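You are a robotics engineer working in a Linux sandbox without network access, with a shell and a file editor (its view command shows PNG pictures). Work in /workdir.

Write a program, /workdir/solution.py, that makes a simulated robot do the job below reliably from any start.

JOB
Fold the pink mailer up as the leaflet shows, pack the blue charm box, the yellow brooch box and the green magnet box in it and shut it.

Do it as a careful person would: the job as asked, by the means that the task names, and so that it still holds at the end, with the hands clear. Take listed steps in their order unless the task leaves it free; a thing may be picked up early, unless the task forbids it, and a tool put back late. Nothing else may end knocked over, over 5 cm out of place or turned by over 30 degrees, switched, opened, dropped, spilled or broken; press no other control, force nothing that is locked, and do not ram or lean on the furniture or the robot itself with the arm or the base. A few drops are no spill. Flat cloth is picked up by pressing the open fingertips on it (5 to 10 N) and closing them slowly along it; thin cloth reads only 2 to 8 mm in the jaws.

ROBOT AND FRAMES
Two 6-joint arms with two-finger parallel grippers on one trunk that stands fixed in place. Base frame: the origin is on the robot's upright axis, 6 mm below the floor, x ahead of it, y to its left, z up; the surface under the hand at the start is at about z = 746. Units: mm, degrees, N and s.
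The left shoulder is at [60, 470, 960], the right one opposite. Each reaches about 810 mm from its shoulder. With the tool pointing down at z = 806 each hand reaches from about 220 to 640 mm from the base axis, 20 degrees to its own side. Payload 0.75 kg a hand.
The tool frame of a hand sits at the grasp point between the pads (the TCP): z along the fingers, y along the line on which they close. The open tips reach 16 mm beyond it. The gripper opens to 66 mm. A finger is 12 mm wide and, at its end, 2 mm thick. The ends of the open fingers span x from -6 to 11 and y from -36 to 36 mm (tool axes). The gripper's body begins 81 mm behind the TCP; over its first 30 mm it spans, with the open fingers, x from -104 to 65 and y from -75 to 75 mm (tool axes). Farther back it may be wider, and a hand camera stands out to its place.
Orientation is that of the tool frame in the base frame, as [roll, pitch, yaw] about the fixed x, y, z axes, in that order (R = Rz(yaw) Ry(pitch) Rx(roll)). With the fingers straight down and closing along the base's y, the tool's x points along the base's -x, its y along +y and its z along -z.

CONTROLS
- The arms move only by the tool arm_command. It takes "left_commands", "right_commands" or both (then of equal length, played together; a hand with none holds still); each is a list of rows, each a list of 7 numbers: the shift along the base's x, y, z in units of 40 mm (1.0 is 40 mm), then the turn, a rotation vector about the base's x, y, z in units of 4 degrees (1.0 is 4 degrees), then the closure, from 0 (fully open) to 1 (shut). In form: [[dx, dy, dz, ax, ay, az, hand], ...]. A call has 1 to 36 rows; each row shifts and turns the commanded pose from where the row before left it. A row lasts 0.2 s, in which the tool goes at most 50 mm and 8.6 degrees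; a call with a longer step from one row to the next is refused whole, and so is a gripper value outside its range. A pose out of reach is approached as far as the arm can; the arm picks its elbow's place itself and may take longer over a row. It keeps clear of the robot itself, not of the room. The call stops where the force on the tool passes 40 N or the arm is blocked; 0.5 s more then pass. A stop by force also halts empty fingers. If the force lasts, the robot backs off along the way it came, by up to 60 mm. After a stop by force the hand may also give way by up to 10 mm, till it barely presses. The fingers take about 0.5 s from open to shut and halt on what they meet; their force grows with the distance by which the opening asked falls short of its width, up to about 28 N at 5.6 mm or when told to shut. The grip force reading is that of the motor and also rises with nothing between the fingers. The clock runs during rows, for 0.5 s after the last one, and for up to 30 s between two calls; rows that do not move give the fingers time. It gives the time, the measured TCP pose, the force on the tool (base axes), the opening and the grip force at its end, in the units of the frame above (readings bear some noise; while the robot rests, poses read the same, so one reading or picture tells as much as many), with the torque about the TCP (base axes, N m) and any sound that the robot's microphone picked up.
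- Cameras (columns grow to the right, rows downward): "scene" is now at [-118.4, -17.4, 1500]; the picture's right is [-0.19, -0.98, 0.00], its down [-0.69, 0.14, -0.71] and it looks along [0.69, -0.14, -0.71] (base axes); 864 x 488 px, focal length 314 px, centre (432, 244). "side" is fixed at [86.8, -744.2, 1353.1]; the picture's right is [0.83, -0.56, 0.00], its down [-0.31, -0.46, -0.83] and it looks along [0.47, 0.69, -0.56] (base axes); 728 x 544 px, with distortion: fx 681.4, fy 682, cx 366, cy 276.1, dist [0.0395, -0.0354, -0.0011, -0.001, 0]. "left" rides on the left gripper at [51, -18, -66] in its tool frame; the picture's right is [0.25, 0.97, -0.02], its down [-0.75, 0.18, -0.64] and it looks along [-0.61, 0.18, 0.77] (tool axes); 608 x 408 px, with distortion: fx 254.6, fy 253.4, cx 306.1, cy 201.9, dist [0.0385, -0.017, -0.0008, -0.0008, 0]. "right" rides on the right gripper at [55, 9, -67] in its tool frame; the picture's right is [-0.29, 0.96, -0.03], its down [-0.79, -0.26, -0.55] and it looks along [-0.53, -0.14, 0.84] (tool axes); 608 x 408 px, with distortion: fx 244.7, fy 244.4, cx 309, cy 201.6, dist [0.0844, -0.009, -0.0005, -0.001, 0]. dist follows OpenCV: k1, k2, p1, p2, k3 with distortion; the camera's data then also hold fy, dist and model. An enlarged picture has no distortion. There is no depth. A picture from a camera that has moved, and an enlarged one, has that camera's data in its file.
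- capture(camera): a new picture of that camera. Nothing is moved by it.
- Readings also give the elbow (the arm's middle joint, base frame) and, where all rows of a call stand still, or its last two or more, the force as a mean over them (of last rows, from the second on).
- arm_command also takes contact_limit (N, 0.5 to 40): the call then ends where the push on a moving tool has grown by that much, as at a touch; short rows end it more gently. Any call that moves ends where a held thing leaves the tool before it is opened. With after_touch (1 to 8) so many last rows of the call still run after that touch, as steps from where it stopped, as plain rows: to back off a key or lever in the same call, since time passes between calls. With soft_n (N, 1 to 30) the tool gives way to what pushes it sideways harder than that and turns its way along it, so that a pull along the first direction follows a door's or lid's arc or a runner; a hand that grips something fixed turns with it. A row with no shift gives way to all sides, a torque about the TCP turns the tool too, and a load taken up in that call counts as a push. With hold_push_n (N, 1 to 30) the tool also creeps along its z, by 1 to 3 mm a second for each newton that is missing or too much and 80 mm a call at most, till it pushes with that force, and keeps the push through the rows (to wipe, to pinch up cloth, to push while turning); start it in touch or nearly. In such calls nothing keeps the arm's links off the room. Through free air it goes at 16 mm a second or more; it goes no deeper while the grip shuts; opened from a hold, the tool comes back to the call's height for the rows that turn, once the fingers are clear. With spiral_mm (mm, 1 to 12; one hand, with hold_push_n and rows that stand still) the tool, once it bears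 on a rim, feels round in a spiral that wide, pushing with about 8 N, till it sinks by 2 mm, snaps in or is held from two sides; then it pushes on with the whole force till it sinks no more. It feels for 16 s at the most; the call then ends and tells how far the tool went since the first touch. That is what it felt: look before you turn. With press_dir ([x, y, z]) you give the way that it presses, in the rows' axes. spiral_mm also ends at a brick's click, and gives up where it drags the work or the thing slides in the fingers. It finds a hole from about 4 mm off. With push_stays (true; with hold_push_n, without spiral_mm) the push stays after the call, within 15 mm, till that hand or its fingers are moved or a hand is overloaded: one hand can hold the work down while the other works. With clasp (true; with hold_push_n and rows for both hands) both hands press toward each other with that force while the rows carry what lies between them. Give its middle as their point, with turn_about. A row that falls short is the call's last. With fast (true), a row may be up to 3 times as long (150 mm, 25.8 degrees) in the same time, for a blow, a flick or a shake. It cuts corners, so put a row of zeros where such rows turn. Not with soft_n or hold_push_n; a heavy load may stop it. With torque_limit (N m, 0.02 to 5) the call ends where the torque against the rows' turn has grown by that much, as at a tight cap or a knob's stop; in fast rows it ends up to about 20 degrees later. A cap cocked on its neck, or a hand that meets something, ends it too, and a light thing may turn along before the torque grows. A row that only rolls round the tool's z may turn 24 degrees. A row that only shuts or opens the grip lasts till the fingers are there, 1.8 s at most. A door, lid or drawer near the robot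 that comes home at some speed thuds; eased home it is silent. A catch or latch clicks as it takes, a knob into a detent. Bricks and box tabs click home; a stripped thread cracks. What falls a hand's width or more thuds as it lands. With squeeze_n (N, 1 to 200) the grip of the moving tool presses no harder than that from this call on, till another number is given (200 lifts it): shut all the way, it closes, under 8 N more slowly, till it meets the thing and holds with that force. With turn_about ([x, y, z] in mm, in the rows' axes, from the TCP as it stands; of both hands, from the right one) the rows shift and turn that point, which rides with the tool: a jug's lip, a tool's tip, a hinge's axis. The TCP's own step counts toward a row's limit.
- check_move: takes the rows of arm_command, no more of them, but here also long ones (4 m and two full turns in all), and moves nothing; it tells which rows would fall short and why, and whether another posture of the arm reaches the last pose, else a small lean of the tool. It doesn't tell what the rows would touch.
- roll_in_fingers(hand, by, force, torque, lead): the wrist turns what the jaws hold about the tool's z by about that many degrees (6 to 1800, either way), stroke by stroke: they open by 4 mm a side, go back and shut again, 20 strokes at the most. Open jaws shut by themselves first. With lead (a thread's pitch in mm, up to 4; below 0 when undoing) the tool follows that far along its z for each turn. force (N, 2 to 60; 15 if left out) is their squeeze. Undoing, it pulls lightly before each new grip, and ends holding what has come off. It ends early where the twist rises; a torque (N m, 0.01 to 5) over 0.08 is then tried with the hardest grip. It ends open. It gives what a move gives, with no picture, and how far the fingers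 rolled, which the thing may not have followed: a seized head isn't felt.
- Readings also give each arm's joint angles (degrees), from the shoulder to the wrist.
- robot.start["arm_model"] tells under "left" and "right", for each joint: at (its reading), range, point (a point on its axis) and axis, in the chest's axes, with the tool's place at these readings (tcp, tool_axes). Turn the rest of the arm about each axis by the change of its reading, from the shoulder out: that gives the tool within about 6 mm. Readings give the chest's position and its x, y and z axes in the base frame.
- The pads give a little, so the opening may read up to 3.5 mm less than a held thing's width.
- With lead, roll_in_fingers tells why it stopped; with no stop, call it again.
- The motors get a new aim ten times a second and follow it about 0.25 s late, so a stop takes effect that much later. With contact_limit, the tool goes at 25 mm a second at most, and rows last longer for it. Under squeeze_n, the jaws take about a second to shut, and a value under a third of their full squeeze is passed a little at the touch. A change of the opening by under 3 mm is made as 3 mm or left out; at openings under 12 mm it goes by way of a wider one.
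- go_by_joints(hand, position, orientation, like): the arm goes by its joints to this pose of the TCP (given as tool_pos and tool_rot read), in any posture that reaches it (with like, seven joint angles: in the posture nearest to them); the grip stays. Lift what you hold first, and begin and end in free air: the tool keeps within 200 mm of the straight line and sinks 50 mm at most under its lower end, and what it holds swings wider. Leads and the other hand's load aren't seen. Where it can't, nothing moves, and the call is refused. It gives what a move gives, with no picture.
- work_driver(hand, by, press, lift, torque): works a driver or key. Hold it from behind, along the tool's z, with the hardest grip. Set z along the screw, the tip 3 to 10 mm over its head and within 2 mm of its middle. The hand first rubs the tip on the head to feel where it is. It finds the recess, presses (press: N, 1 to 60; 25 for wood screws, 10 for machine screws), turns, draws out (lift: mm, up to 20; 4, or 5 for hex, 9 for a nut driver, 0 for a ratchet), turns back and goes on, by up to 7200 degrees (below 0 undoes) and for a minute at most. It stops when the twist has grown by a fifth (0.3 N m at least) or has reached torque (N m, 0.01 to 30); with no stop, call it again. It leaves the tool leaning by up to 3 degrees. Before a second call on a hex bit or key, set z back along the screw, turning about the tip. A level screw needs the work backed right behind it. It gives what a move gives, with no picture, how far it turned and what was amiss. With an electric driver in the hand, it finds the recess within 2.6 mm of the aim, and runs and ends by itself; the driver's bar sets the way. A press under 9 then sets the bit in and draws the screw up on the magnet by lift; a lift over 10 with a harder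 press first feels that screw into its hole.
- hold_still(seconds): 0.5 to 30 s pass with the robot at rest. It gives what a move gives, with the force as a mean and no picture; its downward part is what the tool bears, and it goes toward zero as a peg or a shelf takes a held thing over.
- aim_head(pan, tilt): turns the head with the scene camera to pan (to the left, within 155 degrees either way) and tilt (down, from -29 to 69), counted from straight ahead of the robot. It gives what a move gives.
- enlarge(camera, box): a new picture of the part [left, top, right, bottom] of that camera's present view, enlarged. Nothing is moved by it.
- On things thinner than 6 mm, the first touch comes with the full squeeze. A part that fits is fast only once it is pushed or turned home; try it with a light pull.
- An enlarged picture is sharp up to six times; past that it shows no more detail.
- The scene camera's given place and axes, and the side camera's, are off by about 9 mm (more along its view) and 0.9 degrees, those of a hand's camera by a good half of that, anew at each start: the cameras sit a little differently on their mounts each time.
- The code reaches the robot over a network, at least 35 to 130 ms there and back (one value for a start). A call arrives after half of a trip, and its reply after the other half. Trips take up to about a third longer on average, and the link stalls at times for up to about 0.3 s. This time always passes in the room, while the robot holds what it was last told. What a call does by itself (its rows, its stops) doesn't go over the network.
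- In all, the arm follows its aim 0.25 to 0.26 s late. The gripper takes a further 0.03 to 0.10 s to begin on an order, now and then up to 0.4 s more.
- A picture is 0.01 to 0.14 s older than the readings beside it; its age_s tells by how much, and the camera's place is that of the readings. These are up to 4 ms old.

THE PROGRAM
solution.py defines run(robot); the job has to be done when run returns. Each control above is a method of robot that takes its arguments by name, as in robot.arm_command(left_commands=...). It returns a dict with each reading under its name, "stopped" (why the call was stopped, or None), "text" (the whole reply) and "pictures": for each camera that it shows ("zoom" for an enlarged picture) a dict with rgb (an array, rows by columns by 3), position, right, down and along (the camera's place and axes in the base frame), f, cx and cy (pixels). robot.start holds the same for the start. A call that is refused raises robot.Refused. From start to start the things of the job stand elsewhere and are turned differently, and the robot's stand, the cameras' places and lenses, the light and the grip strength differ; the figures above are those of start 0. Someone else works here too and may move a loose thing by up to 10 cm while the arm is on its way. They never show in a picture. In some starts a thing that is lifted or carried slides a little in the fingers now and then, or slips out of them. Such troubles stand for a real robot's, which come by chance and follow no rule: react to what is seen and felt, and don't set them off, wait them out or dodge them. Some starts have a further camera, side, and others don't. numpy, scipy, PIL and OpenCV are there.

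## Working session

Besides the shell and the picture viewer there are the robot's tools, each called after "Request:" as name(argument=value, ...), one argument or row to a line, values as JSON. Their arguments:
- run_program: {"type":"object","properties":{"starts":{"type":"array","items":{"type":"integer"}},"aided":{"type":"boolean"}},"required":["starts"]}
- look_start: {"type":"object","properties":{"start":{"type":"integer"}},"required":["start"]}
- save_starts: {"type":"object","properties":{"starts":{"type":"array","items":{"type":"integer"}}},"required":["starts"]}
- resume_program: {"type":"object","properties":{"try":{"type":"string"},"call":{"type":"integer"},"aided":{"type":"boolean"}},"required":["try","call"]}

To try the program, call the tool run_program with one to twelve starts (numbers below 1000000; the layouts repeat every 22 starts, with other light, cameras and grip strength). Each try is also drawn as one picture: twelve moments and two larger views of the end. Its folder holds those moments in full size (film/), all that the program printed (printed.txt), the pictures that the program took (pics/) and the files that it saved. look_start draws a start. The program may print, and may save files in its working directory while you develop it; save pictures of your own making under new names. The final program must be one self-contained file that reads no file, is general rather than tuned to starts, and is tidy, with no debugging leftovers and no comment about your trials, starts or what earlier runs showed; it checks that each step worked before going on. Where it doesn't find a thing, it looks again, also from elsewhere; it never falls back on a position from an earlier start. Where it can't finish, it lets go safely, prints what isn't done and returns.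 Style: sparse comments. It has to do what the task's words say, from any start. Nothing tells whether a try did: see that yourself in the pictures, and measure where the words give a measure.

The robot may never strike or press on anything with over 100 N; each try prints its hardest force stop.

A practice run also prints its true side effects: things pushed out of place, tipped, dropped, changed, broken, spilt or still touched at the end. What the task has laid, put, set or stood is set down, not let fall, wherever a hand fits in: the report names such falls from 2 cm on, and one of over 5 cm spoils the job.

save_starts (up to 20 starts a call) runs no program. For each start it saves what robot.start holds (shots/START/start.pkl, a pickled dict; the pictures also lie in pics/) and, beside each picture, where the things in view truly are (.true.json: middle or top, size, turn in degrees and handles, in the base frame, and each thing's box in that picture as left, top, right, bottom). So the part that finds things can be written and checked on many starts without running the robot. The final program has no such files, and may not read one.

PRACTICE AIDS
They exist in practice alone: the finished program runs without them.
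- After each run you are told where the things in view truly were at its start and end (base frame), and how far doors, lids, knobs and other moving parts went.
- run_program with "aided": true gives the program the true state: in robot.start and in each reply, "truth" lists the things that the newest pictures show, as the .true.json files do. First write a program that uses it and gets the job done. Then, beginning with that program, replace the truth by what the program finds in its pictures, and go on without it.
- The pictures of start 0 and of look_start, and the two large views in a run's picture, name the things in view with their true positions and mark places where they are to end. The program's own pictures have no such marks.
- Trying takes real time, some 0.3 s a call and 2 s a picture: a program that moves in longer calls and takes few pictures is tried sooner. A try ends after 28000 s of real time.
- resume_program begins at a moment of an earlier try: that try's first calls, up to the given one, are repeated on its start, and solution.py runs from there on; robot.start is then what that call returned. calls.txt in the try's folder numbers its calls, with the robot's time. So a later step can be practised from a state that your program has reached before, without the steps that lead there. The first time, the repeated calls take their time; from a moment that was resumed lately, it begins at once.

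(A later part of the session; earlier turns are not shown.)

```bash
cd /workdir && cat src/c_box.py src/d_plan.py src/e_see.py
```

```text
# ---------------------------------------------------------------- the mailer

SIDES = {1: "left", -1: "right"}
ENDS = {1: "back", -1: "front"}


class Panel:
    """One panel of the blank. Its crease runs through origin, across the direction out."""

    def __init__(self, parent, origin, out, outline):
        self.parent, self.origin, self.out = parent, vec(*origin, 0), out
        self.axis = np.cross(out, Z)
        hull = cv2.convexHull(np.float32(outline))[:, 0].astype(float)
        self.outline = np.c_[hull, np.zeros(len(hull))]
        self.length = ((self.outline - self.origin) @ out).max()
        grid = np.mgrid[tuple(slice(a + 2, b, 5) for a, b in zip(hull.min(0), hull.max(0)))].reshape(2, -1).T
        inner = [(u, v, 0) for u, v in grid if cv2.pointPolygonTest(np.float32(hull), (u, v), False) > 0]
        rim = [np.linspace(a, b, int(np.linalg.norm(b - a) / 4) + 2)
               for a, b in zip(self.outline, np.roll(self.outline, 1, axis=0))]
        self.cloud = np.concatenate([inner] + rim)


def make_panels():
    """The flat blank: x runs from the middle of its bottom towards the lid, y to the left."""
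    def across(*half):
        return [(u, s * v) for u, v in half for s in SIDES]

    panels = {"bottom": Panel(None, (0, 0), X, across((-56.5, 93.3), (56.5, 93.3))),
              "front wall": Panel("bottom", (-56.5, 0), -X, across((-56.5, 90.5), (-119.5, 90.5))),
              "back wall": Panel("bottom", (56.5, 0), X, across((56.5, 90.5), (119.5, 90.5))),
              "lid": Panel("back wall", (119.5, 0), X, across((119.5, 83), (229.3, 83))),
              "tuck flap": Panel("lid", (229.3, 0), X, across((229.3, 77.5), (269, 77.5), (281, 72.5), (286, 60)))}
    ear = [(60, 89.8), (117.4, 89.8), (115.5, 118), (101.6, 142.6), (64, 142.6)]
    wing = [(123.5, 82), (128, 101.8), (140.6, 116.4), (155.2, 127.8), (168.8, 136.2), (203.8, 136.2), (222.6, 82)]
    for s, side in SIDES.items():
        for name, parent, outline in (
                ("front ear", "front wall", [(-u, v) for u, v in ear]),
                ("back ear", "back wall", ear),
                ("outer wall", "bottom", [(-58, 93.3), (58, 93.3), (58, 156.3), (-58, 156.3)]),
                ("wall top", side + " outer wall", [(-58, 156.3), (58, 156.3), (54, 163.2), (-54, 163.2)]),
                ("inner wall", side + " wall top", [(-53.9, 163.2), (53.9, 163.2), (50.9, 224.3), (-50.9, 224.3)]),
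                ("lid wing", "lid", wing)):
            panels[f"{side} {name}"] = Panel(parent, (0, s * outline[0][1]), s * Y, [(u, s * v) for u, v in outline])
    return panels


PANELS = make_panels()


class Mailer:
    """The mailer's place on the table and the angles of its creases."""

    def __init__(self, place, angles=None):
        self.place = place
        self.angles = {name: 0.0 for name in list(PANELS)[1:]} | (angles or {})
        self.frames = {"bottom": compose(place, (Z * BOARD / 2, np.eye(3)))}

    def __getitem__(self, name):
        return self.angles[name]

    def bent(self, angles):
        return Mailer(self.place, self.angles | angles)

    def moved(self, place):
        return Mailer(place, self.angles)

    def shifted(self, x, y, swing):
        return self.moved((self.place[0] + (x, y, 0), rz(self.heading + swing)))

    def frame(self, name):
        """Takes points of a panel from the flat blank to the world."""
        if name not in self.frames:
            panel = PANELS[name]
            R = about(panel.axis, self[name])
            self.frames[name] = compose(self.frame(panel.parent), (panel.origin - R @ panel.origin, R))
        return self.frames[name]

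    def at(self, name, *point):
        return apply(self.frame(name), point)

    def normal(self, name):
        """The way that a panel's inner face looks."""
        return self.frame(name)[1][:, 2]

    def cloud(self, names=PANELS):
        return np.concatenate([apply(self.frame(name), PANELS[name].cloud) for name in names])

    def corners(self):
        return np.concatenate([apply(self.frame(name), panel.outline) for name, panel in PANELS.items()])

    @property
    def heading(self):
        return bearing(self.place[1][1, 0], self.place[1][0, 0])


# ---------------------------------------------------------------- planning

DECK_FRONT, DECK_TOP = 176, 105
AMPLE, TOO_DEAR = 70, 350
# One moment of a motion: the poses to choose from, and the mailer's shape then.
Key = namedtuple("Key", "p R gap mailer push cost", defaults=(np.zeros(3), 0.0))
Price = namedtuple("Price", "cost joints gap")


class Clutter:
    """How far each spot of the table lies from the sharp edges of the things on it."""
    CORNER, STEP, SHAPE, HEIGHT = vec(60, -900), 3, (260, 520), 18

    def __init__(self, view, ignored):
        level = np.log(view.plan(self.CORNER, self.SHAPE, self.STEP, 0) + 20)
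        edges = np.abs(blur(level, 0.8) - blur(level, 2)).mean(axis=2)
        marks, eye = np.uint8(edges > np.clip(2.5 * np.median(edges), 0.018, 0.03)), view.frame[0]
        for points in ignored:
            hull = cv2.convexHull(self.cells(eye + (points - eye) * eye[2] / (eye[2] - points[:, 2:]))[:, ::-1].copy())
            cv2.polylines(cv2.fillConvexPoly(marks, hull, 0), [hull], True, 0, 7)
        _, labels, stats, _ = cv2.connectedComponentsWithStats(marks)
        marks &= stats[labels, cv2.CC_STAT_AREA] > 25
        self.map = cv2.distanceTransform(1 - marks, cv2.DIST_L2, 3) * self.STEP

    def cells(self, points):
        return np.int32(np.clip((points[..., :2] - self.CORNER) / self.STEP + 0.5, 0, np.subtract(self.SHAPE, 1)))

    def room(self, points):
        cells = self.cells(points)
        return np.hypot(self.map[cells[..., 0], cells[..., 1]], np.clip(points[..., 2] - self.HEIGHT, 0, None))


def way_of(key, i):
    return Way(np.broadcast_to(key.p, key.R.shape[:2])[i], key.R[i], key.gap, key.push)


def fan(axis, step=6):
    """All hand orientations that close along this axis."""
    z = unit(np.cross(axis, vec(0.3, 0.5, 0.8)))
    z = unit(axis * axis[2] - Z + 1e-6 * z)
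    R = about(axis, np.arange(0, 360, step)) @ np.column_stack([np.cross(axis, z), axis, z])
    return np.concatenate([R, R @ rz(180)])


def hand_balls(arm, gap):
    """The hand as balls: centre, radius and the clearance wished for."""
    balls = []
    for back in (7, 13, 20, 28, 37, 47, 59, 73):
        r, y = 0.75 + 0.167 * back, gap / 2 + 1.25 + 0.27 * min(back, 66)
        for x in np.linspace(r - 5.2 - 0.367 * min(back, 68), 5.2 + 0.23 * back - r, 3):
            balls += [(x, s * y, -back, r, back / 7 - 3) for s in (1, -1)]
    balls += [(-3.5, y, -102, 18, 10) for y in range(-60, 61, 20)]
    balls += [(-16, 0, -124, 28, 12), (-60, 0, -133, 26, 12), (-96, 0, -133, 27, 12), (50, 14 * arm.side, -96, 15, 10),
              (0, 0, -170, 36, 15), (0, 0, -212, 38, 15)]
    return np.array(balls + [(x, 0, -4, 24, 10) for x in (-20, 20) if arm.loaded])


def arm_balls(arm, q, gap):
    balls = hand_balls(arm, gap)
    p, R, _, places = chain(q + arm.zeros, arm.side)
    hand = p[..., None, :] + (balls[:, :3] + TIP) @ np.swapaxes(R, -1, -2)
    t = vec(0.17, 0.34, 0.5)[:, None]
    forearm = places[..., 3:4, :] * (1 - t) + places[..., 2:3, :] * t
    return (apply(arm.base, np.concatenate([hand, forearm], -2)),
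            np.r_[balls[:, 3], 32, 32, 32], np.r_[balls[:, 4], 15, 15, 15])


def awkwardness(q):
    return 0.1 * np.clip(12 - joint_margin(q), 0, None) ** 2 + 0.02 * np.clip(25 - np.abs(q[..., 4]), 0, None) ** 3


def line(a, b):
    """Small steps between two postures. Where the wrist is straight, only its bend changes."""
    if a[4] * b[4] < 0 and a[3] != b[3]:
        middle = a + (b - a) * a[4] / (a[4] - b[4])
        bend = np.eye(6)[4] * 12 * np.sign(a[4])
        return np.concatenate([line(a, middle + bend), line(middle + bend, middle - bend), line(middle - bend, b)])
    return np.linspace(a, b, int((np.abs(b - a) / [1.2, 1.2, 1.2, 3, 3, 5]).max()) + 2)


class Bench:
    """Both arms and what they have to keep clear of.

    An action is a generator: it first yields the Price of its motion, and moves only when it is resumed.
    """

    def __init__(self, robot):
        self.robot = robot
        self.left, self.right = Arm(robot, "left"), Arm(robot, "right")
        self.left.partner, self.right.partner = self.right, self.left
        self.clutter = self.mailer = self.held = None

    def surroundings(self, arm, mailer):
        other = self.left if arm is self.right else self.right
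        centres, radii, _ = arm_balls(other, other.goal, other.gap)
        rays = unit(np.random.default_rng(0).normal(size=(40, 3)))
        skin = (centres[:, None] + (radii[:, None, None] + 6) * rays).reshape(-1, 3)
        return cKDTree(np.r_[skin, mailer.cloud()], balanced_tree=False)

    def crowding(self, arm, q, gap, tree, least=-9):
        """By how much each ball comes too near to anything."""
        centres, radii, wished = arm_balls(arm, q, gap)
        x, y, z = np.moveaxis(centres, -1, 0)
        room = np.min([tree.query(centres, eps=0.05, distance_upper_bound=55)[0] - BOARD / 2,
                       z + 2, self.clutter.room(centres),
                       np.maximum(x - DECK_FRONT - arm.base[0][0], z - DECK_TOP),
                       np.maximum(np.hypot(x - arm.shoulder[0], y - arm.shoulder[1]) - 90, z - 250)], axis=0)
        return np.clip(np.maximum(wished, least) + radii - room, 0, None)

    def choose(self, arm, keys):
        """Makes one choice of pose that suits all the keys. Returns a function from a key to its Way."""
        q = np.array([arm.inverse(key.p, key.R) for key in keys])
        costs = np.where(joint_margin(q) > 0, awkwardness(q) + keys[0].cost, np.inf)
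        for cost, key, joints in zip(costs, keys, q):
            if key.push.any():  # near its shoulder an arm is too stiff to press gently
                cost += np.clip(300 - np.linalg.norm((key.p - arm.shoulder)[..., :2], axis=-1), 0, None) ** 2 / 40
                cost += 20 * np.clip(2 - joint_margin(joints + arm.servo.give(joints, key.push)), 0, None) ** 2
        for t in np.argsort(np.arange(len(keys)) % 5):
            usable = np.flatnonzero(costs.max(0) < TOO_DEAR)
            if len(usable):
                short = self.crowding(arm, q[t, usable], keys[t].gap, self.surroundings(arm, keys[t].mailer)) ** 2
                costs[t, usable] += short.max(-1) + 0.1 * short.sum(-1)
        motion = (np.diff(q, axis=0) ** 2).sum((0, 2)) / 200 + ((q[0] - arm.goal) ** 2).sum(1) / 5000
        best = (costs.sum(0) + motion + 1e6 * (costs.max(0) >= TOO_DEAR)).argmin()
        yield Price(costs[:, best].max(), q[-1, best], keys[-1].gap)
        log_plan(self, arm, keys, [best] * len(keys), costs[:, best])
        return lambda key: way_of(key, best)

    @staticmethod
    def cheapest(actions):
        """The first of these actions that has ample room, else the least cramped one; and its price."""
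        priced = []
        for action in actions:
            price = next(action)
            priced.append((price.cost + 15 * len(priced), action, price))
            if price.cost < AMPLE:
                break
        return min(priced, key=lambda entry: entry[0])[1:]

    def do(self, *actions):
        action, price = self.cheapest(actions)
        if price.cost >= TOO_DEAR:
            raise OutOfReach("the hand has no clear way")
        next(action, None)

    def travel(self, arm, way):
        """Goes by the joints through free air, round whatever is in the way."""
        goal, gap = arm.inverse(way.p, way.R), arm.gap if way.gap is None else way.gap
        for _ in range(4):
            steps = self.route(arm, arm.goal, goal, gap)
            extra = np.linspace(np.r_[arm.gap, arm.push], vec(gap, 0, 0, 0), len(steps))
            arm.play(np.c_[steps, extra], 180, True)
            if np.abs(arm.joints - goal).max() < 20 and np.linalg.norm(arm.pose[0] - way.p) < 14:
                return
            log('   miss', arm.joints, goal, arm.pose[0] - way.p, arm.reply[arm.name + '_force'])
        raise Trouble(f"the {arm.name} hand does not get to its aim")

    def route(self, arm, start, goal, gap):
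        tree, rng = self.surroundings(arm, self.mailer), np.random.default_rng(0)

        def price(a, b):
            q = line(a, b)
            short = self.crowding(arm, q, max(gap, arm.gap), tree, 14).max(-1)
            return len(q) + (short ** 2).sum() + awkwardness(q).sum() / 10

        nodes = [start, goal]
        if price(start, goal) > len(line(start, goal)) + 40:
            for t in np.resize([0, 1, 0.5, 0, 1, 0.25, 0.75], 120):
                p, R = arm.forward(start + (goal - start) * t)
                q = arm.inverse(p + rng.uniform([-70, -70, 20], [30, 70, 170]) - R[:, 2] * rng.uniform(0, 50), R)
                if len(nodes) < 22 and joint_margin(q) > 2 and price(q, q) < 5:
                    nodes.append(q)
        prices = [[price(a, b) + 5 if j < i else 0 for j, b in enumerate(nodes)] for i, a in enumerate(nodes)]
        before = dijkstra(np.array(prices), directed=False, indices=1, return_predecessors=True)[1]
        steps, i = [], 0
        while i != 1:
            steps.append(line(nodes[i], nodes[before[i]]))
            i = before[i]
        steps = np.concatenate(steps)
        log_travel(self, arm, steps, gap, tree)
        return steps


# ---------------------------------------------------------------- seeing the mailer's shape

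def rim_samples():
    """Short pieces of the panels' cut edges and creases: panel, middle, span and whether it is a crease."""
    rows = []
    for i, (name, panel) in enumerate(PANELS.items()):
        for a, b in zip(panel.outline, np.roll(panel.outline, -1, axis=0)):
            n = int(np.linalg.norm(b - a) / 7) + 1
            for p in a + (b - a) * (np.arange(n)[:, None] + 0.5) / n:
                if not any(o.parent == name and (p - o.origin) @ o.out > -1.5 for o in PANELS.values()):
                    rows.append((i, p, (b - a) / n, abs((p - panel.origin) @ panel.out) < 0.1))
    return map(np.array, zip(*rows))


RIM_PANEL, RIM_MIDDLE, RIM_SPAN, RIM_CREASE = rim_samples()
OUTLINES = np.array([p.outline[np.minimum(np.arange(8), len(p.outline) - 1)] for p in PANELS.values()])
CHAINS = [("back wall", "lid"), ("lid", "tuck flap")] + [
    (f"{side} {a}", f"{side} inner wall") for side in SIDES.values() for a in ("outer wall", "wall top")]


class Sight:
    """Rates shapes of the mailer by how well they explain the pink area and the edges in one view."""

    def __init__(self, view, tint, balls):
        self.view = view
        pink = np.clip((blur(pinkness(view.rgb), 1) - np.mean(tint)) * 3 / (tint[1] - tint[0]), -1, 1)
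        hidden = cv2.morphologyEx(robot_mask(view.rgb, 5, 1) & (pink < 0), cv2.MORPH_OPEN, np.ones((7, 7)))
        for centre, radius in balls:
            if (depth := (centre - view.frame[0]) @ view.frame[1][:, 2]) > 2 * radius + 20:
                cv2.circle(hidden, np.int32(view.project(centre)).tolist(), int(radius * view.focal[0] / depth) + 2, 1, -1)
        known = 1 - np.float32(cv2.dilate(hidden, np.ones((9, 9))))
        self.pink = np.float32(pink * known)
        gy, gx = np.gradient(np.log(blur(view.rgb, 0.7) + 20), axis=(0, 1))
        tensor = np.dstack([(a * b).sum(2) * known for a, b in ((gy, gy), (gx, -2 * gy), (gx, gx))])
        tensor /= 12 * np.median(blur(tensor[..., 0] + tensor[..., 2], 2)[known > 0])
        self.edges, self.fine_edges = (np.dstack([blur(tensor, sigma) * sigma / 1.5, known]) for sigma in (3.5, 1.5))

    def silhouette(self, polygons):
        mask = np.zeros(self.pink.shape, np.uint8)
        for polygon in np.int32(polygons * 16):
            cv2.fillConvexPoly(mask, polygon, 1, cv2.LINE_8, 4)
        return mask

    def merit(self, mailer):
        p, R = map(np.array, zip(*map(mailer.frame, PANELS)))
        eye = self.view.frame[0]
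        polygons = self.view.project(p[:, None] + OUTLINES @ np.swapaxes(R, 1, 2))
        points, spans = (np.einsum("nij,nj->ni", R[RIM_PANEL], v) for v in (RIM_MIDDLE, RIM_SPAN))
        points += p[RIM_PANEL]
        pixels = self.view.project(points)
        steps = self.view.project(points + spans) - pixels
        facing = (unit(eye - p) * R[..., 2]).sum(1)
        normals = R[..., 2] * np.sign(facing)[:, None]
        sides = unit(np.roll(polygons, -1, axis=1) - polygons)[..., ::-1] * [1, -1] * np.sign(facing)[:, None, None]
        i, k = np.nonzero((points @ normals.T - (p * normals).sum(1) < -2)
                          & ((pixels[:, None] > polygons.min(1) - 4) & (pixels[:, None] < polygons.max(1) + 4)).all(2))
        depth = np.einsum("nej,nej->ne", pixels[i, None] - polygons[k], sides[k]).min(1)
        far = (np.cross(spans, R[RIM_PANEL, :, 2]) * (eye - points)).sum(1) < 0
        seen = np.where(far, np.clip(np.abs(facing) * 16 - 0.5, 0, 1)[RIM_PANEL], 1.0) * self.view.inside(pixels)
        np.minimum.at(seen, i, np.clip(-depth / 3 - 0.7, 0, 1))
        (x, y), found = unit(steps).T, sample(self.edges, pixels[None])[0].T
        energy = np.sqrt(np.abs(found[0] * x * x + found[1] * x * y + found[2] * y * y))
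        worth = np.where(RIM_CREASE, 0.5, 1) * (np.log1p(energy) - np.where(RIM_CREASE, 0.3, 0.5))
        mask = self.silhouette(polygons)
        area = cv2.mean(self.pink, mask)[0] * cv2.countNonZero(mask)
        return area / 12 + (worth * seen * found[3]) @ np.linalg.norm(steps, axis=1)

    def locate(self, mailer):
        """The mailer moved to where its silhouette fits best."""
        def coarse(image):
            return cv2.resize(np.float32(image), None, fx=0.25, fy=0.25, interpolation=cv2.INTER_AREA)

        options, pink = [mailer], np.pad(coarse(self.pink), 45)
        for swing in range(-30, 31, 5):
            m = mailer.shifted(0, 0, swing)
            for _ in range(2):
                polygons = np.array([self.view.project(apply(m.frame(n), o)) for n, o in zip(PANELS, OUTLINES)])
                peak = cv2.minMaxLoc(cv2.matchTemplate(pink, coarse(self.silhouette(polygons)), cv2.TM_CCORR))[3]
                middle = m.corners().mean(0)
                J = self.view.project(middle + np.eye(3)[:2]) - self.view.project(middle)
                m = m.shifted(*np.linalg.solve(J.T, 4 * (vec(*peak) - 45)), 0)
            options.append(m)
        return max(options, key=self.merit)

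    def align(self, mailer, step):
        """Takes out the small error of a hand camera's aim."""
        best = self.merit(mailer)
        for change in np.r_[np.eye(2), -np.eye(2)].repeat(2, axis=0) * step:
            self.view.centre += change
            if (merit := self.merit(mailer)) > best:
                best = merit
            else:
                self.view.centre -= change

    def agreement(self, mailer):
        """From -1 to 1: how much of this shape is pink, and how little of the band round it."""
        mask = self.silhouette(np.array([self.view.project(apply(mailer.frame(n), o)) for n, o in zip(PANELS, OUTLINES)]))
        kernel = np.ones((25, 25))
        band = 2.0 * mask - cv2.erode(mask, kernel) - cv2.dilate(mask, kernel)
        return (band * self.pink).sum() / (np.abs(band * self.pink).sum() + 1)


def fit_shape(sights, before, result, fixed=()):
    """The shape that is seen, given the shape before a step and the angles that this step was to give."""
    expected = {name: angle for name, angle in (before.angles | result).items() if name not in fixed}
    chains = [names for names in CHAINS if set(names) <= set(expected)]

    def merit(m):
        off = [(abs(m[name] - angle), name in result) for name, angle in expected.items()]
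        doubt = sum(4 * np.log1p(d / 10) if free else 14 * np.log1p(d / 3) for d, free in off)
        return sum(sight.merit(m) for sight in sights) - doubt

    def along(m, names, changes):
        return max((m.bent({n: m[n] + s * d for n, s in zip(names, (1, -1))}) for d in changes), key=merit)

    def polish(m, step):
        best = sights[0].merit(m)
        for change in np.r_[np.eye(3), -np.eye(3)] * [step, step, step / 2]:
            while (trial := sights[0].merit(m.shifted(*change))) > best:
                m, best = m.shifted(*change), trial
        for sight in sights[1:]:
            sight.align(m, min(step, 1))
        return m

    fits = []
    for m in [before.bent(result)] + [before] * bool(result):
        m = polish(sights[0].locate(m), 3)
        for name in expected:
            low = 0 if "wall" in name else -65
            m = along(m, [name], [0, *np.arange(low, 121, 5 if name in result else 8) - m[name]])
        for names in chains + [[name] for name in result if name in expected]:
            m = along(m, names, range(-24, 25, 4))
        fits.append(polish(m, 1.5))
    for sight in sights:
        sight.edges = sight.fine_edges
    m = max(fits, key=merit)
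    for step in (3, 2, 1, 0.7):
        m = polish(m, step / 2)
        for names in [[name] for name in expected] + chains:
            m = along(m, names, [0, -step, step, expected[names[0]] - m[names[0]]])
    return m
```

```bash
cd /workdir && cat src/f_fold.py
```

```text
# ---------------------------------------------------------------- handling card

def tilt_of(R):
    return np.degrees(np.arccos(np.clip(-R[..., 2, 2], -1, 1)))


def shifted(key, by, **changes):
    return key._replace(p=key.p + by, push=np.zeros(3), **changes)


def backed(key, distance, **changes):
    return shifted(key, -distance * key.R[..., 2], **changes)


def leaning(closing, pointing, leans):
    """Hand orientations that close along one axis, each both ways round, and what their lean costs."""
    R = about(closing, leans) @ np.column_stack([np.cross(closing, pointing), closing, pointing])
    return np.concatenate([R, R @ rz(180)]), np.tile(leans, 2) ** 2 / 300


def between(rows, step=12):
    """Fills in rows of numbers so that none changes by more than a step."""
    rows = np.array(rows, float).reshape(len(rows), -1)
    parts = [np.linspace(a, b, int(np.abs(b - a).max() / step) + 2)[1:] for a, b in zip(rows, rows[1:])]
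    return np.concatenate([rows[:1]] + parts)


def sprung(rest, bent):
    """The angle to which a crease springs back."""
    return 0.6 * bent if bent > rest else min(rest, bent + max(12, 0.4 * (rest - bent)))


def side_panels(s):
    return [f"{SIDES[s]} {part}" for part in ("outer wall", "wall top", "inner wall")]


class Folder(Bench):
    def shapes(self, names, rows):
        return [self.mailer.bent(dict(zip(names, row))) for row in between(rows)]

    def hold(self, s):
        """The left hand pins side s to the table, by its flat strip or by its finished wall."""
        m, arm = self.mailer, self.left
        if m[f"{SIDES[s]} outer wall"] > 45:
            spots, u, height, gap, force = [(89, 0)], -22, 66.5, 50, 16
        else:
            spots, u, height, gap, force = [(v, t) for v in (180, 190, 200, 208) for t in range(-36, 37, 6)], 0, BOARD, OPEN, 22
        R = np.concatenate([fan(rz(t) @ m.place[1] @ X) for _, t in spots])
        v, t = np.repeat(spots, len(R) // len(spots), axis=0).T
        cost = (v - v[0]) / 4 + np.abs(t) / 10 + 1e3 * (v + 33 * cs(np.abs(t))[1] > 216) + np.abs(tilt_of(R) - 45) / 5
        key = Key(apply(m.place, np.c_[0 * v + u, s * v, height + 5.2 * np.abs(R[:, 2, 0])]), R, gap, m, -force * Z, cost)
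        keys = [shifted(key, 45 * Z), shifted(key, 10 * Z), shifted(key, 0 * Z), key]
        ways = list(map((yield from self.choose(arm, keys)), keys))
        self.approach(arm, ways[0])
        arm.move(ways[1:2], 50, True)
        self.held = s
        arm.move(ways[2:], 25)
        n = np.cross(arm.pose[1][:, 1], Z); log('   hold', np.degrees(arm.pose[1][2, 1]), (vec(*arm.reply['left_moment']) - np.cross(arm.pose[1] @ TIP / 1000, arm.reply['left_force'])) @ n, np.int_(arm.reply['left_force']), arm.pose[0] - ways[3].p)

    def approach(self, arm, way):
        self.travel(arm, way)

    def rest(self, arm):
        """Takes a hand out of the way and out of the view."""
        p = vec(330, -480 * arm.side, 250)
        if np.linalg.norm(arm.aim[0] - p) > 70:
            roll = np.clip(arm.goal[5], -120, 120) - arm.inverse(p, DOWN)[5]
            self.travel(arm, Way(p, DOWN @ rz(arm.side * roll)))

    def stand_back(self):
        """Turns the right hand's camera on the mailer from the side."""
        arm, middle = self.right, self.mailer.place[0] + 50 * Z
        sight = unit(vec(-0.1, 0.66, -0.75))
        R = ry(-bearing(sight[0], -sight[2])) @ rz(90) @ ry(10 - bearing(sight[1], -sight[2])) @ DOWN
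        p = middle - 300 * sight
        if np.linalg.norm(arm.aim[0] - p) > 30 or arm.gap < OPEN:
            self.travel(arm, Way(p, R, OPEN))

    def let_go(self):
        if self.held:
            self.held = None
            self.left.shift(50 * Z)
            self.rest(self.left)

    def blocked(self, shape, shifts):
        """How badly the mailer would run into other things when shifted by each of these."""
        low = shape.cloud()[::5]
        room = self.clutter.room(low[low[:, 2] < 30] + shifts[:, None])
        return (np.clip(1 - room / 12, 0, None) ** 2).sum(-1)

    def track(self, goal, swing):
        """The mailer's shapes on its way over the table, round the other things."""
        p, Q = self.mailer.place
        detours = np.mgrid[-120:121:10, -160:161:10, 0:1].reshape(3, -1).T
        shapes, detour = [self.mailer], np.zeros(3)
        for t in np.linspace(0, 1, 4 + int(abs(swing) / 12))[1:]:
            shape = self.mailer.moved((p + (goal - p) * t, rz(swing * t) @ Q))
            cost = self.blocked(shape, detours) + ((detours - detour) ** 2 + detours ** 2).sum(1) / 4000
            detour = detours[cost.argmin()] * (t < 1)
            shapes.append(shape.moved((shape.place[0] + detour, shape.place[1])))
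        return shapes

    def drag(self, goal, swing):
        """Slides the flat blank with both fingertips pressed on one of its small panels."""
        arm, (R, cost) = self.right, leaning(X, -Z, np.arange(-40, 41, 5))
        spots = [(0, -126, 0), (0, -192, 2), (178, -106, 8), (0, 126, 4), (178, 106, 12)]
        u, v, extra = np.repeat(spots, len(R), axis=0).T
        R, cost = np.tile(R, (len(spots), 1, 1)), np.tile(cost, len(spots)) * 4 + extra
        tips = np.c_[u, v, BOARD + 5.2 * np.abs(R[:, 2, 0])]
        shapes = self.track(goal, swing)
        leads = rz(np.linspace(0, np.clip(swing / 2, -20, 20), len(shapes)))  # the card turns less than the hand
        keys = [Key(apply(m.place, tips), lead @ m.place[1] @ R, OPEN, m, -14 * Z, cost) for m, lead in zip(shapes, leads)]
        keys = [shifted(keys[0], z * Z) for z in (45, 10, 0)] + keys + [shifted(keys[-1], z * Z) for z in (0, 45)]
        ways = list(map((yield from self.choose(arm, keys)), keys))
        self.approach(arm, ways[0])
        arm.move(ways[1:2], 50, True)
        arm.move([ways[2], ways[2]._replace(push=-7 * Z)], 25)
        higher = np.clip(arm.pose[0] - ways[2].p, -3, 3) * Z
        pulls = 4.5 * unit(np.gradient([way.p for way in ways[3:-2]], axis=0))
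        arm.move([Way(way.p + higher, way.R, OPEN, way.push + pull) for way, pull in zip(ways[3:], pulls)], 35)
        log('   drag', np.degrees(arm.pose[1][2, 1]), arm.reply['right_force'], arm.pose[0] - ways[-3].p, apply(invert(self.mailer.place), ways[2].p))
        self.mailer = keys[-1].mailer
        arm.move([Way(*arm.pose), Way(arm.pose[0] + 45 * Z, arm.pose[1])], 50, True)

    def slide(self, goal, swing):
        """Takes the mailer by its front wall and slides it over the table."""
        R, cost = leaning(X, -Z, np.arange(-45, 46, 5))
        spots = np.repeat([(-56.5, v, 44) for v in (-45, 45)], len(R), axis=0)
        keys = [Key(apply(m.place, spots), m.place[1] @ np.r_[R, R], BOARD, m, cost=np.r_[cost, cost])
                for m in self.track(goal, swing)]
        yield from self.stroke([backed(keys[0], d, gap=34) for d in (60, 40, 0)], keys, keys[-1:], 0.5, True)

    def prise(self, name, edge, angle, spans=(OPEN,)):
        """Pinches the flat card between an edge and a fingertip pressed on it, and rocks a panel up by that edge.

        A first, narrower pinch only feels for the edge, so that the second one can reach well over a slit.
        """
        m, arm, panel = self.mailer, self.right, PANELS[name]
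        out, axis = m.place[1] @ panel.out, m.place[1] @ panel.axis
        R, cost = leaning(out, -Z, np.arange(-30, 31, 3))
        edge = m.at(name, *edge, 0) * [1, 1, 0]

        def key(finger, x, z, tilt, force=0, gap=OPEN):
            T = about(axis, tilt)
            p = edge + out * x + z * Z - finger * T @ out * (gap + 1) / 2
            return Key(p, T @ R, gap, m.bent({name: max(tilt, m[name])}), -force * Z, 20 * cost)

        def tip(finger):
            p, Q = arm.pose
            p = p + finger * Q[:, 1] * np.sign(Q[:, 1] @ out) * (arm.width + 1) / 2 - edge
            return p @ out, p[2]

        def go(speed, *keys, free=False):
            arm.move(map(pick, keys), speed, free)
            if VERB > 2 and not free: log('     ', vec(*tip(1)), vec(*tip(-1)), arm.width, arm.reply['right_finger_force'], arm.reply['right_force'], 'wall', self.robot.T.get(name, {}).get('now'))

        pick = yield from self.choose(arm, [key(1, 4, 45, -7), key(1, 4, 0, -7), backed(key(-1, -63, 5, angle), 25)]
                                      + [key(-1, -63, 3, tilt, 12) for tilt in np.linspace(angle, 0, 4)])
        self.approach(arm, pick(key(1, 4, 45, -7, 0, spans[0])))
        beside, slack, table = 3.5, 12, None
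        for span in spans:
            go(40, key(1, beside, 20, -7, 0, span), free=True)
            for beside in beside + vec(0, 1.5, 4, 7):
                go(25, key(1, beside, 13, -7, 0, span), key(1, beside, 9, -7, 0, span), free=True)
                if table is None:
                    go(20, key(1, beside, 3, -7, 0, span), key(1, beside, 3, -7, 8, span))
                    table = tip(1)[1]
                else:
                    go(20, key(1, beside, table + 1, -7, 0, span))
                go(20, key(1, beside, table, -7, 8, span))
                landed, table = tip(1)
                go(20, key(1, beside, table, -3, 8, span), key(-1, beside - span - 1, table + BOARD, 2, 11, span))
                x, card = tip(-1)
                if card > table + 1.3:
                    break
                table = None
            else:
                raise Trouble(f"the edge of the {name} cannot be felt")
            level = np.degrees((table + 0.9 - card) / span)
            for _ in range(4):
                go(20, key(-1, x, card, level, 8, span), key(-1, x, card, level, 12, span))
                if abs(low := table + 0.8 - tip(1)[1]) < 0.5:
                    break
                level += np.degrees(low / span)
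            arm.squeeze = 10
            arm.grip(span - slack)
            if VERB > 1 or 1: log('      gripped', table, landed, vec(*tip(1)), x, vec(*tip(-1)))
            if span < OPEN:
                beside, slack = beside + tip(1)[0] + 1.5 - landed, 6
                arm.grip(arm.width + 3)
                arm.shift(12 * Z)
        rocking = [key(-1, x, card, level + tilt, 12 + tilt / 10, arm.width)._replace(gap=arm.gap)
                   for tilt in np.linspace(3, angle, 7)]
        go(4, *rocking)
        log('      rocked', arm.width, arm.reply['right_finger_force'], np.int_(arm.reply['right_force']))
        arm.squeeze = 200
        loose = key(-1, x, card, level + angle)
        go(40, loose, backed(loose, 25))

    def follow(self, ways, speed, tag):
        for i in range(0, len(ways), CHUNK):
            self.right.move(ways[i:i + CHUNK], speed)
            self.peek(tag)

    def stroke(self, coming, there, back, dwell, grip=False, slow=0):
        """Comes up to the card, leads it there (the last keys slowly), lets the crease set and leads it back."""
        arm = self.right
        leaving = [backed(back[-1], distance, gap=26 if grip else back[-1].gap) for distance in (0, 45)]
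        pick = yield from self.choose(arm, coming + there + back + leaving)
        self.approach(arm, pick(coming[0]))
        arm.move([pick(coming[1])], 50, True)
        arm.move(map(pick, coming[2:]), 35)
        if grip:
            arm.grip(0)
        self.peek("met")
        self.follow(list(map(pick, there[:len(there) - slow])), 60, "there")
        if slow:
            self.follow(list(map(pick, there[-slow:])), 2.5, "slow")
        self.robot.hold_still(seconds=dwell)
        self.peek("set")
        self.follow(list(map(pick, back)), 60, "back")
        self.mailer = back[-1].mailer
        arm.move(map(pick, leaving), 60)

    def bend(self, name, spot, pointing, leans, names, there, back, dwell=8, scoop=0, push=None):
        """Takes a panel by its faces and leads it there and back. A low one is first scooped up to an angle."""
        m, panel = self.mailer, PANELS[name]
        R, cost = leaning(Z, pointing, leans)
        edge = m.at(name, *vec(*spot, 0) + (panel.length - (vec(*spot, 0) - panel.origin) @ panel.out) * panel.out)
        low = scoop and m[name] < scoop and edge[2] < 90
        gap = 40 if low else 34

        def key(shape):
            return Key(shape.at(name, *spot, 0), shape.frame(name)[1] @ R, BOARD, shape, cost=cost)

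        keys = list(map(key, self.shapes(names, [[scoop if low and n == name else m[n] for n in names]] + there)))
        first = keys[0]
        coming = [backed(first, distance, gap=gap) for distance in (60, 40, 0)]
        if low:
            out, under = m.place[1] @ panel.out, min(edge[2], 20)
            raised = shifted(first, first.mailer.normal(name) * (gap - BOARD) / 2, gap=gap)
            outside = edge + 9 * out + (2.5 - under + 5.2 * np.abs(first.R[:, 2, :1])) * Z
            beside = shifted(raised, outside - first.p, mailer=m)
            coming = [shifted(beside, 35 * Z), shifted(beside, 10 * Z), beside,
                      shifted(beside, -(9 + under) * out), raised, first]
        if push:
            keys = [k._replace(push=-np.interp(k.mailer[names[0]], *push) * Z) for k in keys]
        back = list(map(key, self.shapes(names, there[-1:] + back)))
        yield from self.stroke(coming, keys, back, dwell, True, 2 * bool(push))

    def raise_front_wall(self, v):
        return self.bend("front wall", (-101, v), X, np.arange(-40, 41, 5), ["front wall"], [[128]], [[80]], 3, 70)

    def press_front_wall(self, v, most):
        """Folds the raised wall so far over that it springs back to upright."""
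        name = "front wall"
        R = self.mailer.place[1] @ np.concatenate([
            about(X, lean) @ ry(-tilt) @ rz(np.arange(0, 360, 30)) @ DOWN
            for lean in range(-30, 31, 15) for tilt in range(10, 61, 10)])

        def key(shape, clear=0):
            n = shape.normal(name)
            p = shape.at(name, -109, v, -BOARD / 2 - clear) - (np.abs(n @ R) @ vec(5.2, 2, 0))[:, None] * n
            return Key(p, R, 0, shape, -np.interp(shape[name], [125, 150], [0, 9]) * Z)

        yield from self.stroke([key(self.mailer, clear) for clear in (30, 12, 0)],
                               list(map(key, self.shapes([name], [self.mailer[name], most - 9, most]))),
                               [key(shape, 4) for shape in self.shapes([name], [most - 6, 86])], 7, slow=2)

    def fold_back_wall(self, most):
        """Leads the back wall by the lid, which is bent back out of the way by it."""
        names = ["back wall", "lid", "right lid wing"]
        rows = [(10, 14, 45), (45, 16, 45), (80, 12, 10), (102, 6, 0), (112, -20, 0), (140, -70, 0), (most, 68 - most, 0)]
        return self.bend(names[2], (182, -106), Y, np.arange(-40, 41, 5), names,
                         [row for row in rows if row[0] > self.mailer[names[0]]], [(125, -70, -5), (96, -50, -8)],
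                         7, 45, ([85, 102, 150], [2, 8, 10]))

    def fold_ear(self, s, end, most):
        names = [f"{ENDS[end]} wall", f"{SIDES[s]} {ENDS[end]} ear"]
        ear = self.mailer[names[1]]
        return self.bend(names[1], (98 * end, 124 * s), -end * X, s * end * np.arange(-30, 86, 5), names,
                         [(90, min(most, ear + 20)), (90, most)], [(92, sprung(ear, most))], 8 if most > 90 else 3)

    def raise_side(self, s):
        names = side_panels(s)
        return self.bend(names[2], (0, 198 * s), -s * Y, np.arange(-40, 41, 5), names,
                         [(max(20, self.mailer[names[0]]), 8, 42), (84, 9, 36)], [(50, 2, 22)], 4, 50)

    def roll_side(self, s):
        """One finger tips the inner wall over the ears; both then pinch it and draw its tabs down into the slots."""
        m, arm = self.mailer, self.right
        names, out, clicks = side_panels(s), s * m.place[1] @ Y, arm.clicks
        R, cost = leaning(out, -Z, np.arange(-30, 31, 5))

        def key(outer, top, inner, along, tilt):
            shape, T = m.bent(dict(zip(names, (outer, top, inner)))), about(np.cross(Z, out), tilt)
            tip = shape.at(names[2], 0, s * (163.2 + along), -BOARD / 2)
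            gap = min(OPEN, (m.at("bottom", 0, s * 95, 0) - tip) @ out + 2 * max(0, tilt + 3))
            return Key(tip + T @ out * gap / 2, T @ R, gap, shape, cost=3 * cost)

        keys = [key(*row) for row in between([
            (*(m[n] for n in names), 32, 55), (90, 4, 24, 32, 45), (90, 30, 30, 34, 28), (90, 60, 36, 41, 10),
            (90, 95, 45, 50, -6), (90, 85, 75, 43, -6), (90, 70, 110, 42, -3)], 10)]
        keys = [shifted(keys[0], d * out) for d in (40, 18)] + keys
        leaving = [backed(keys[-1], d, gap=40) for d in (0, 50)]
        pick = yield from self.choose(arm, keys + leaving)
        self.travel(arm, pick(keys[0]))
        arm.move([pick(keys[1])], 50, True)
        self.follow(list(map(pick, keys[2:-8])), 40, "roll")
        self.follow(list(map(pick, keys[-8:])), 20, "roll")
        arm.grip(0)
        self.peek("pinched")
        pinch = keys[-1]._replace(gap=0)
        if arm.width > 13:  # the tabs have caught on the floor
            arm.move([pick(key(90, 70, 110, 42, 8)._replace(p=pinch.p, gap=0)), pick(pinch)])
        for arm.squeeze, down, push in ((6, 2, 6), (9, 5, 13), (12, 8, 20)):
            if arm.clicks < clicks + 2:
                arm.move([pick(pinch._replace(p=pinch.p - down * Z, push=-push * Z))], 10)
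                self.peek("pushed")
        arm.squeeze = 200
        arm.move([Way(*arm.pose, 40), pick(leaving[-1])], 60)

    def fold_wing(self, s, most):
        """Towards the end of this stroke the hand presses the flap back."""
        names, flap = [f"{SIDES[s]} lid wing", "tuck flap"], self.mailer["tuck flap"]
        rows = [(angle, flap if angle < 125 else -55) for angle in (min(most, 124), min(most, 126), most)]
        return self.bend(names[0], (192, 120 * s), -X, s * np.arange(15, 61, 5), names,
                         rows, rows[1::-1] + [(sprung(self.mailer[names[0]], most), flap)])

    def fold_flap(self, s, most):
        return self.bend("tuck flap", (268, 30 * s), -X, s * np.arange(0, 61, 5), ["tuck flap"], [[most]], [[most * 0.6]])

    def shut(self):
        """One finger pushes the lid over while the other steers its flap behind the front wall."""
        m, arm = self.mailer, self.right
        ahead = -m.place[1] @ X
        R, cost = leaning(ahead, -Z, np.arange(-40, 41, 5))

        def key(lid, flap, tilt, gap):
            shape, T = m.bent({"lid": lid, "tuck flap": flap}), about(np.cross(ahead, Z), tilt)
            tip = shape.at("lid", np.interp(lid, [-35, 0, 25], [218, 205, 180]), 0, -BOARD / 2)
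            return Key(tip + T @ ahead * (gap + 2) / 2, T @ R, gap, shape, cost=cost)

        flap, lid = m["tuck flap"], np.clip(m["lid"], 30, 56)
        tipping, tucking = ([key(*row) for row in between(rows)] for rows in (
            [(m["lid"], flap, 40, 0), (lid, flap, 102 - lid, 0), (lid, flap, 102 - lid, OPEN),
             (lid, flap, 66 - lid, OPEN), (lid, 118, 46 - lid, 46)],
            [(lid + 3, 124, 43 - lid, 41), (60, 124, -14, 41), (68, 116, -12, 41), (70, 100, 26, 41), (90, 90, 8, 41)]))
        keys = [shifted(tipping[0], -d * m.normal("lid") + d * Z / 2) for d in (30, 14)] + tipping + tucking
        away = shifted(keys[-1], 60 * Z)
        pick = yield from self.choose(arm, keys + [away])
        self.travel(arm, pick(keys[0]))
        arm.move([pick(keys[1])], 50, True)
        self.follow(list(map(pick, tipping)), 40, "tip")
        self.mailer = tipping[-1].mailer
        self.let_go()
        self.follow(list(map(pick, tucking)), 40, "tuck")
        arm.move([pick(keys[-1]._replace(push=-9 * Z))])
        self.robot.hold_still(seconds=10)
        self.mailer = away.mailer
        arm.move([pick(away)], 40)
```

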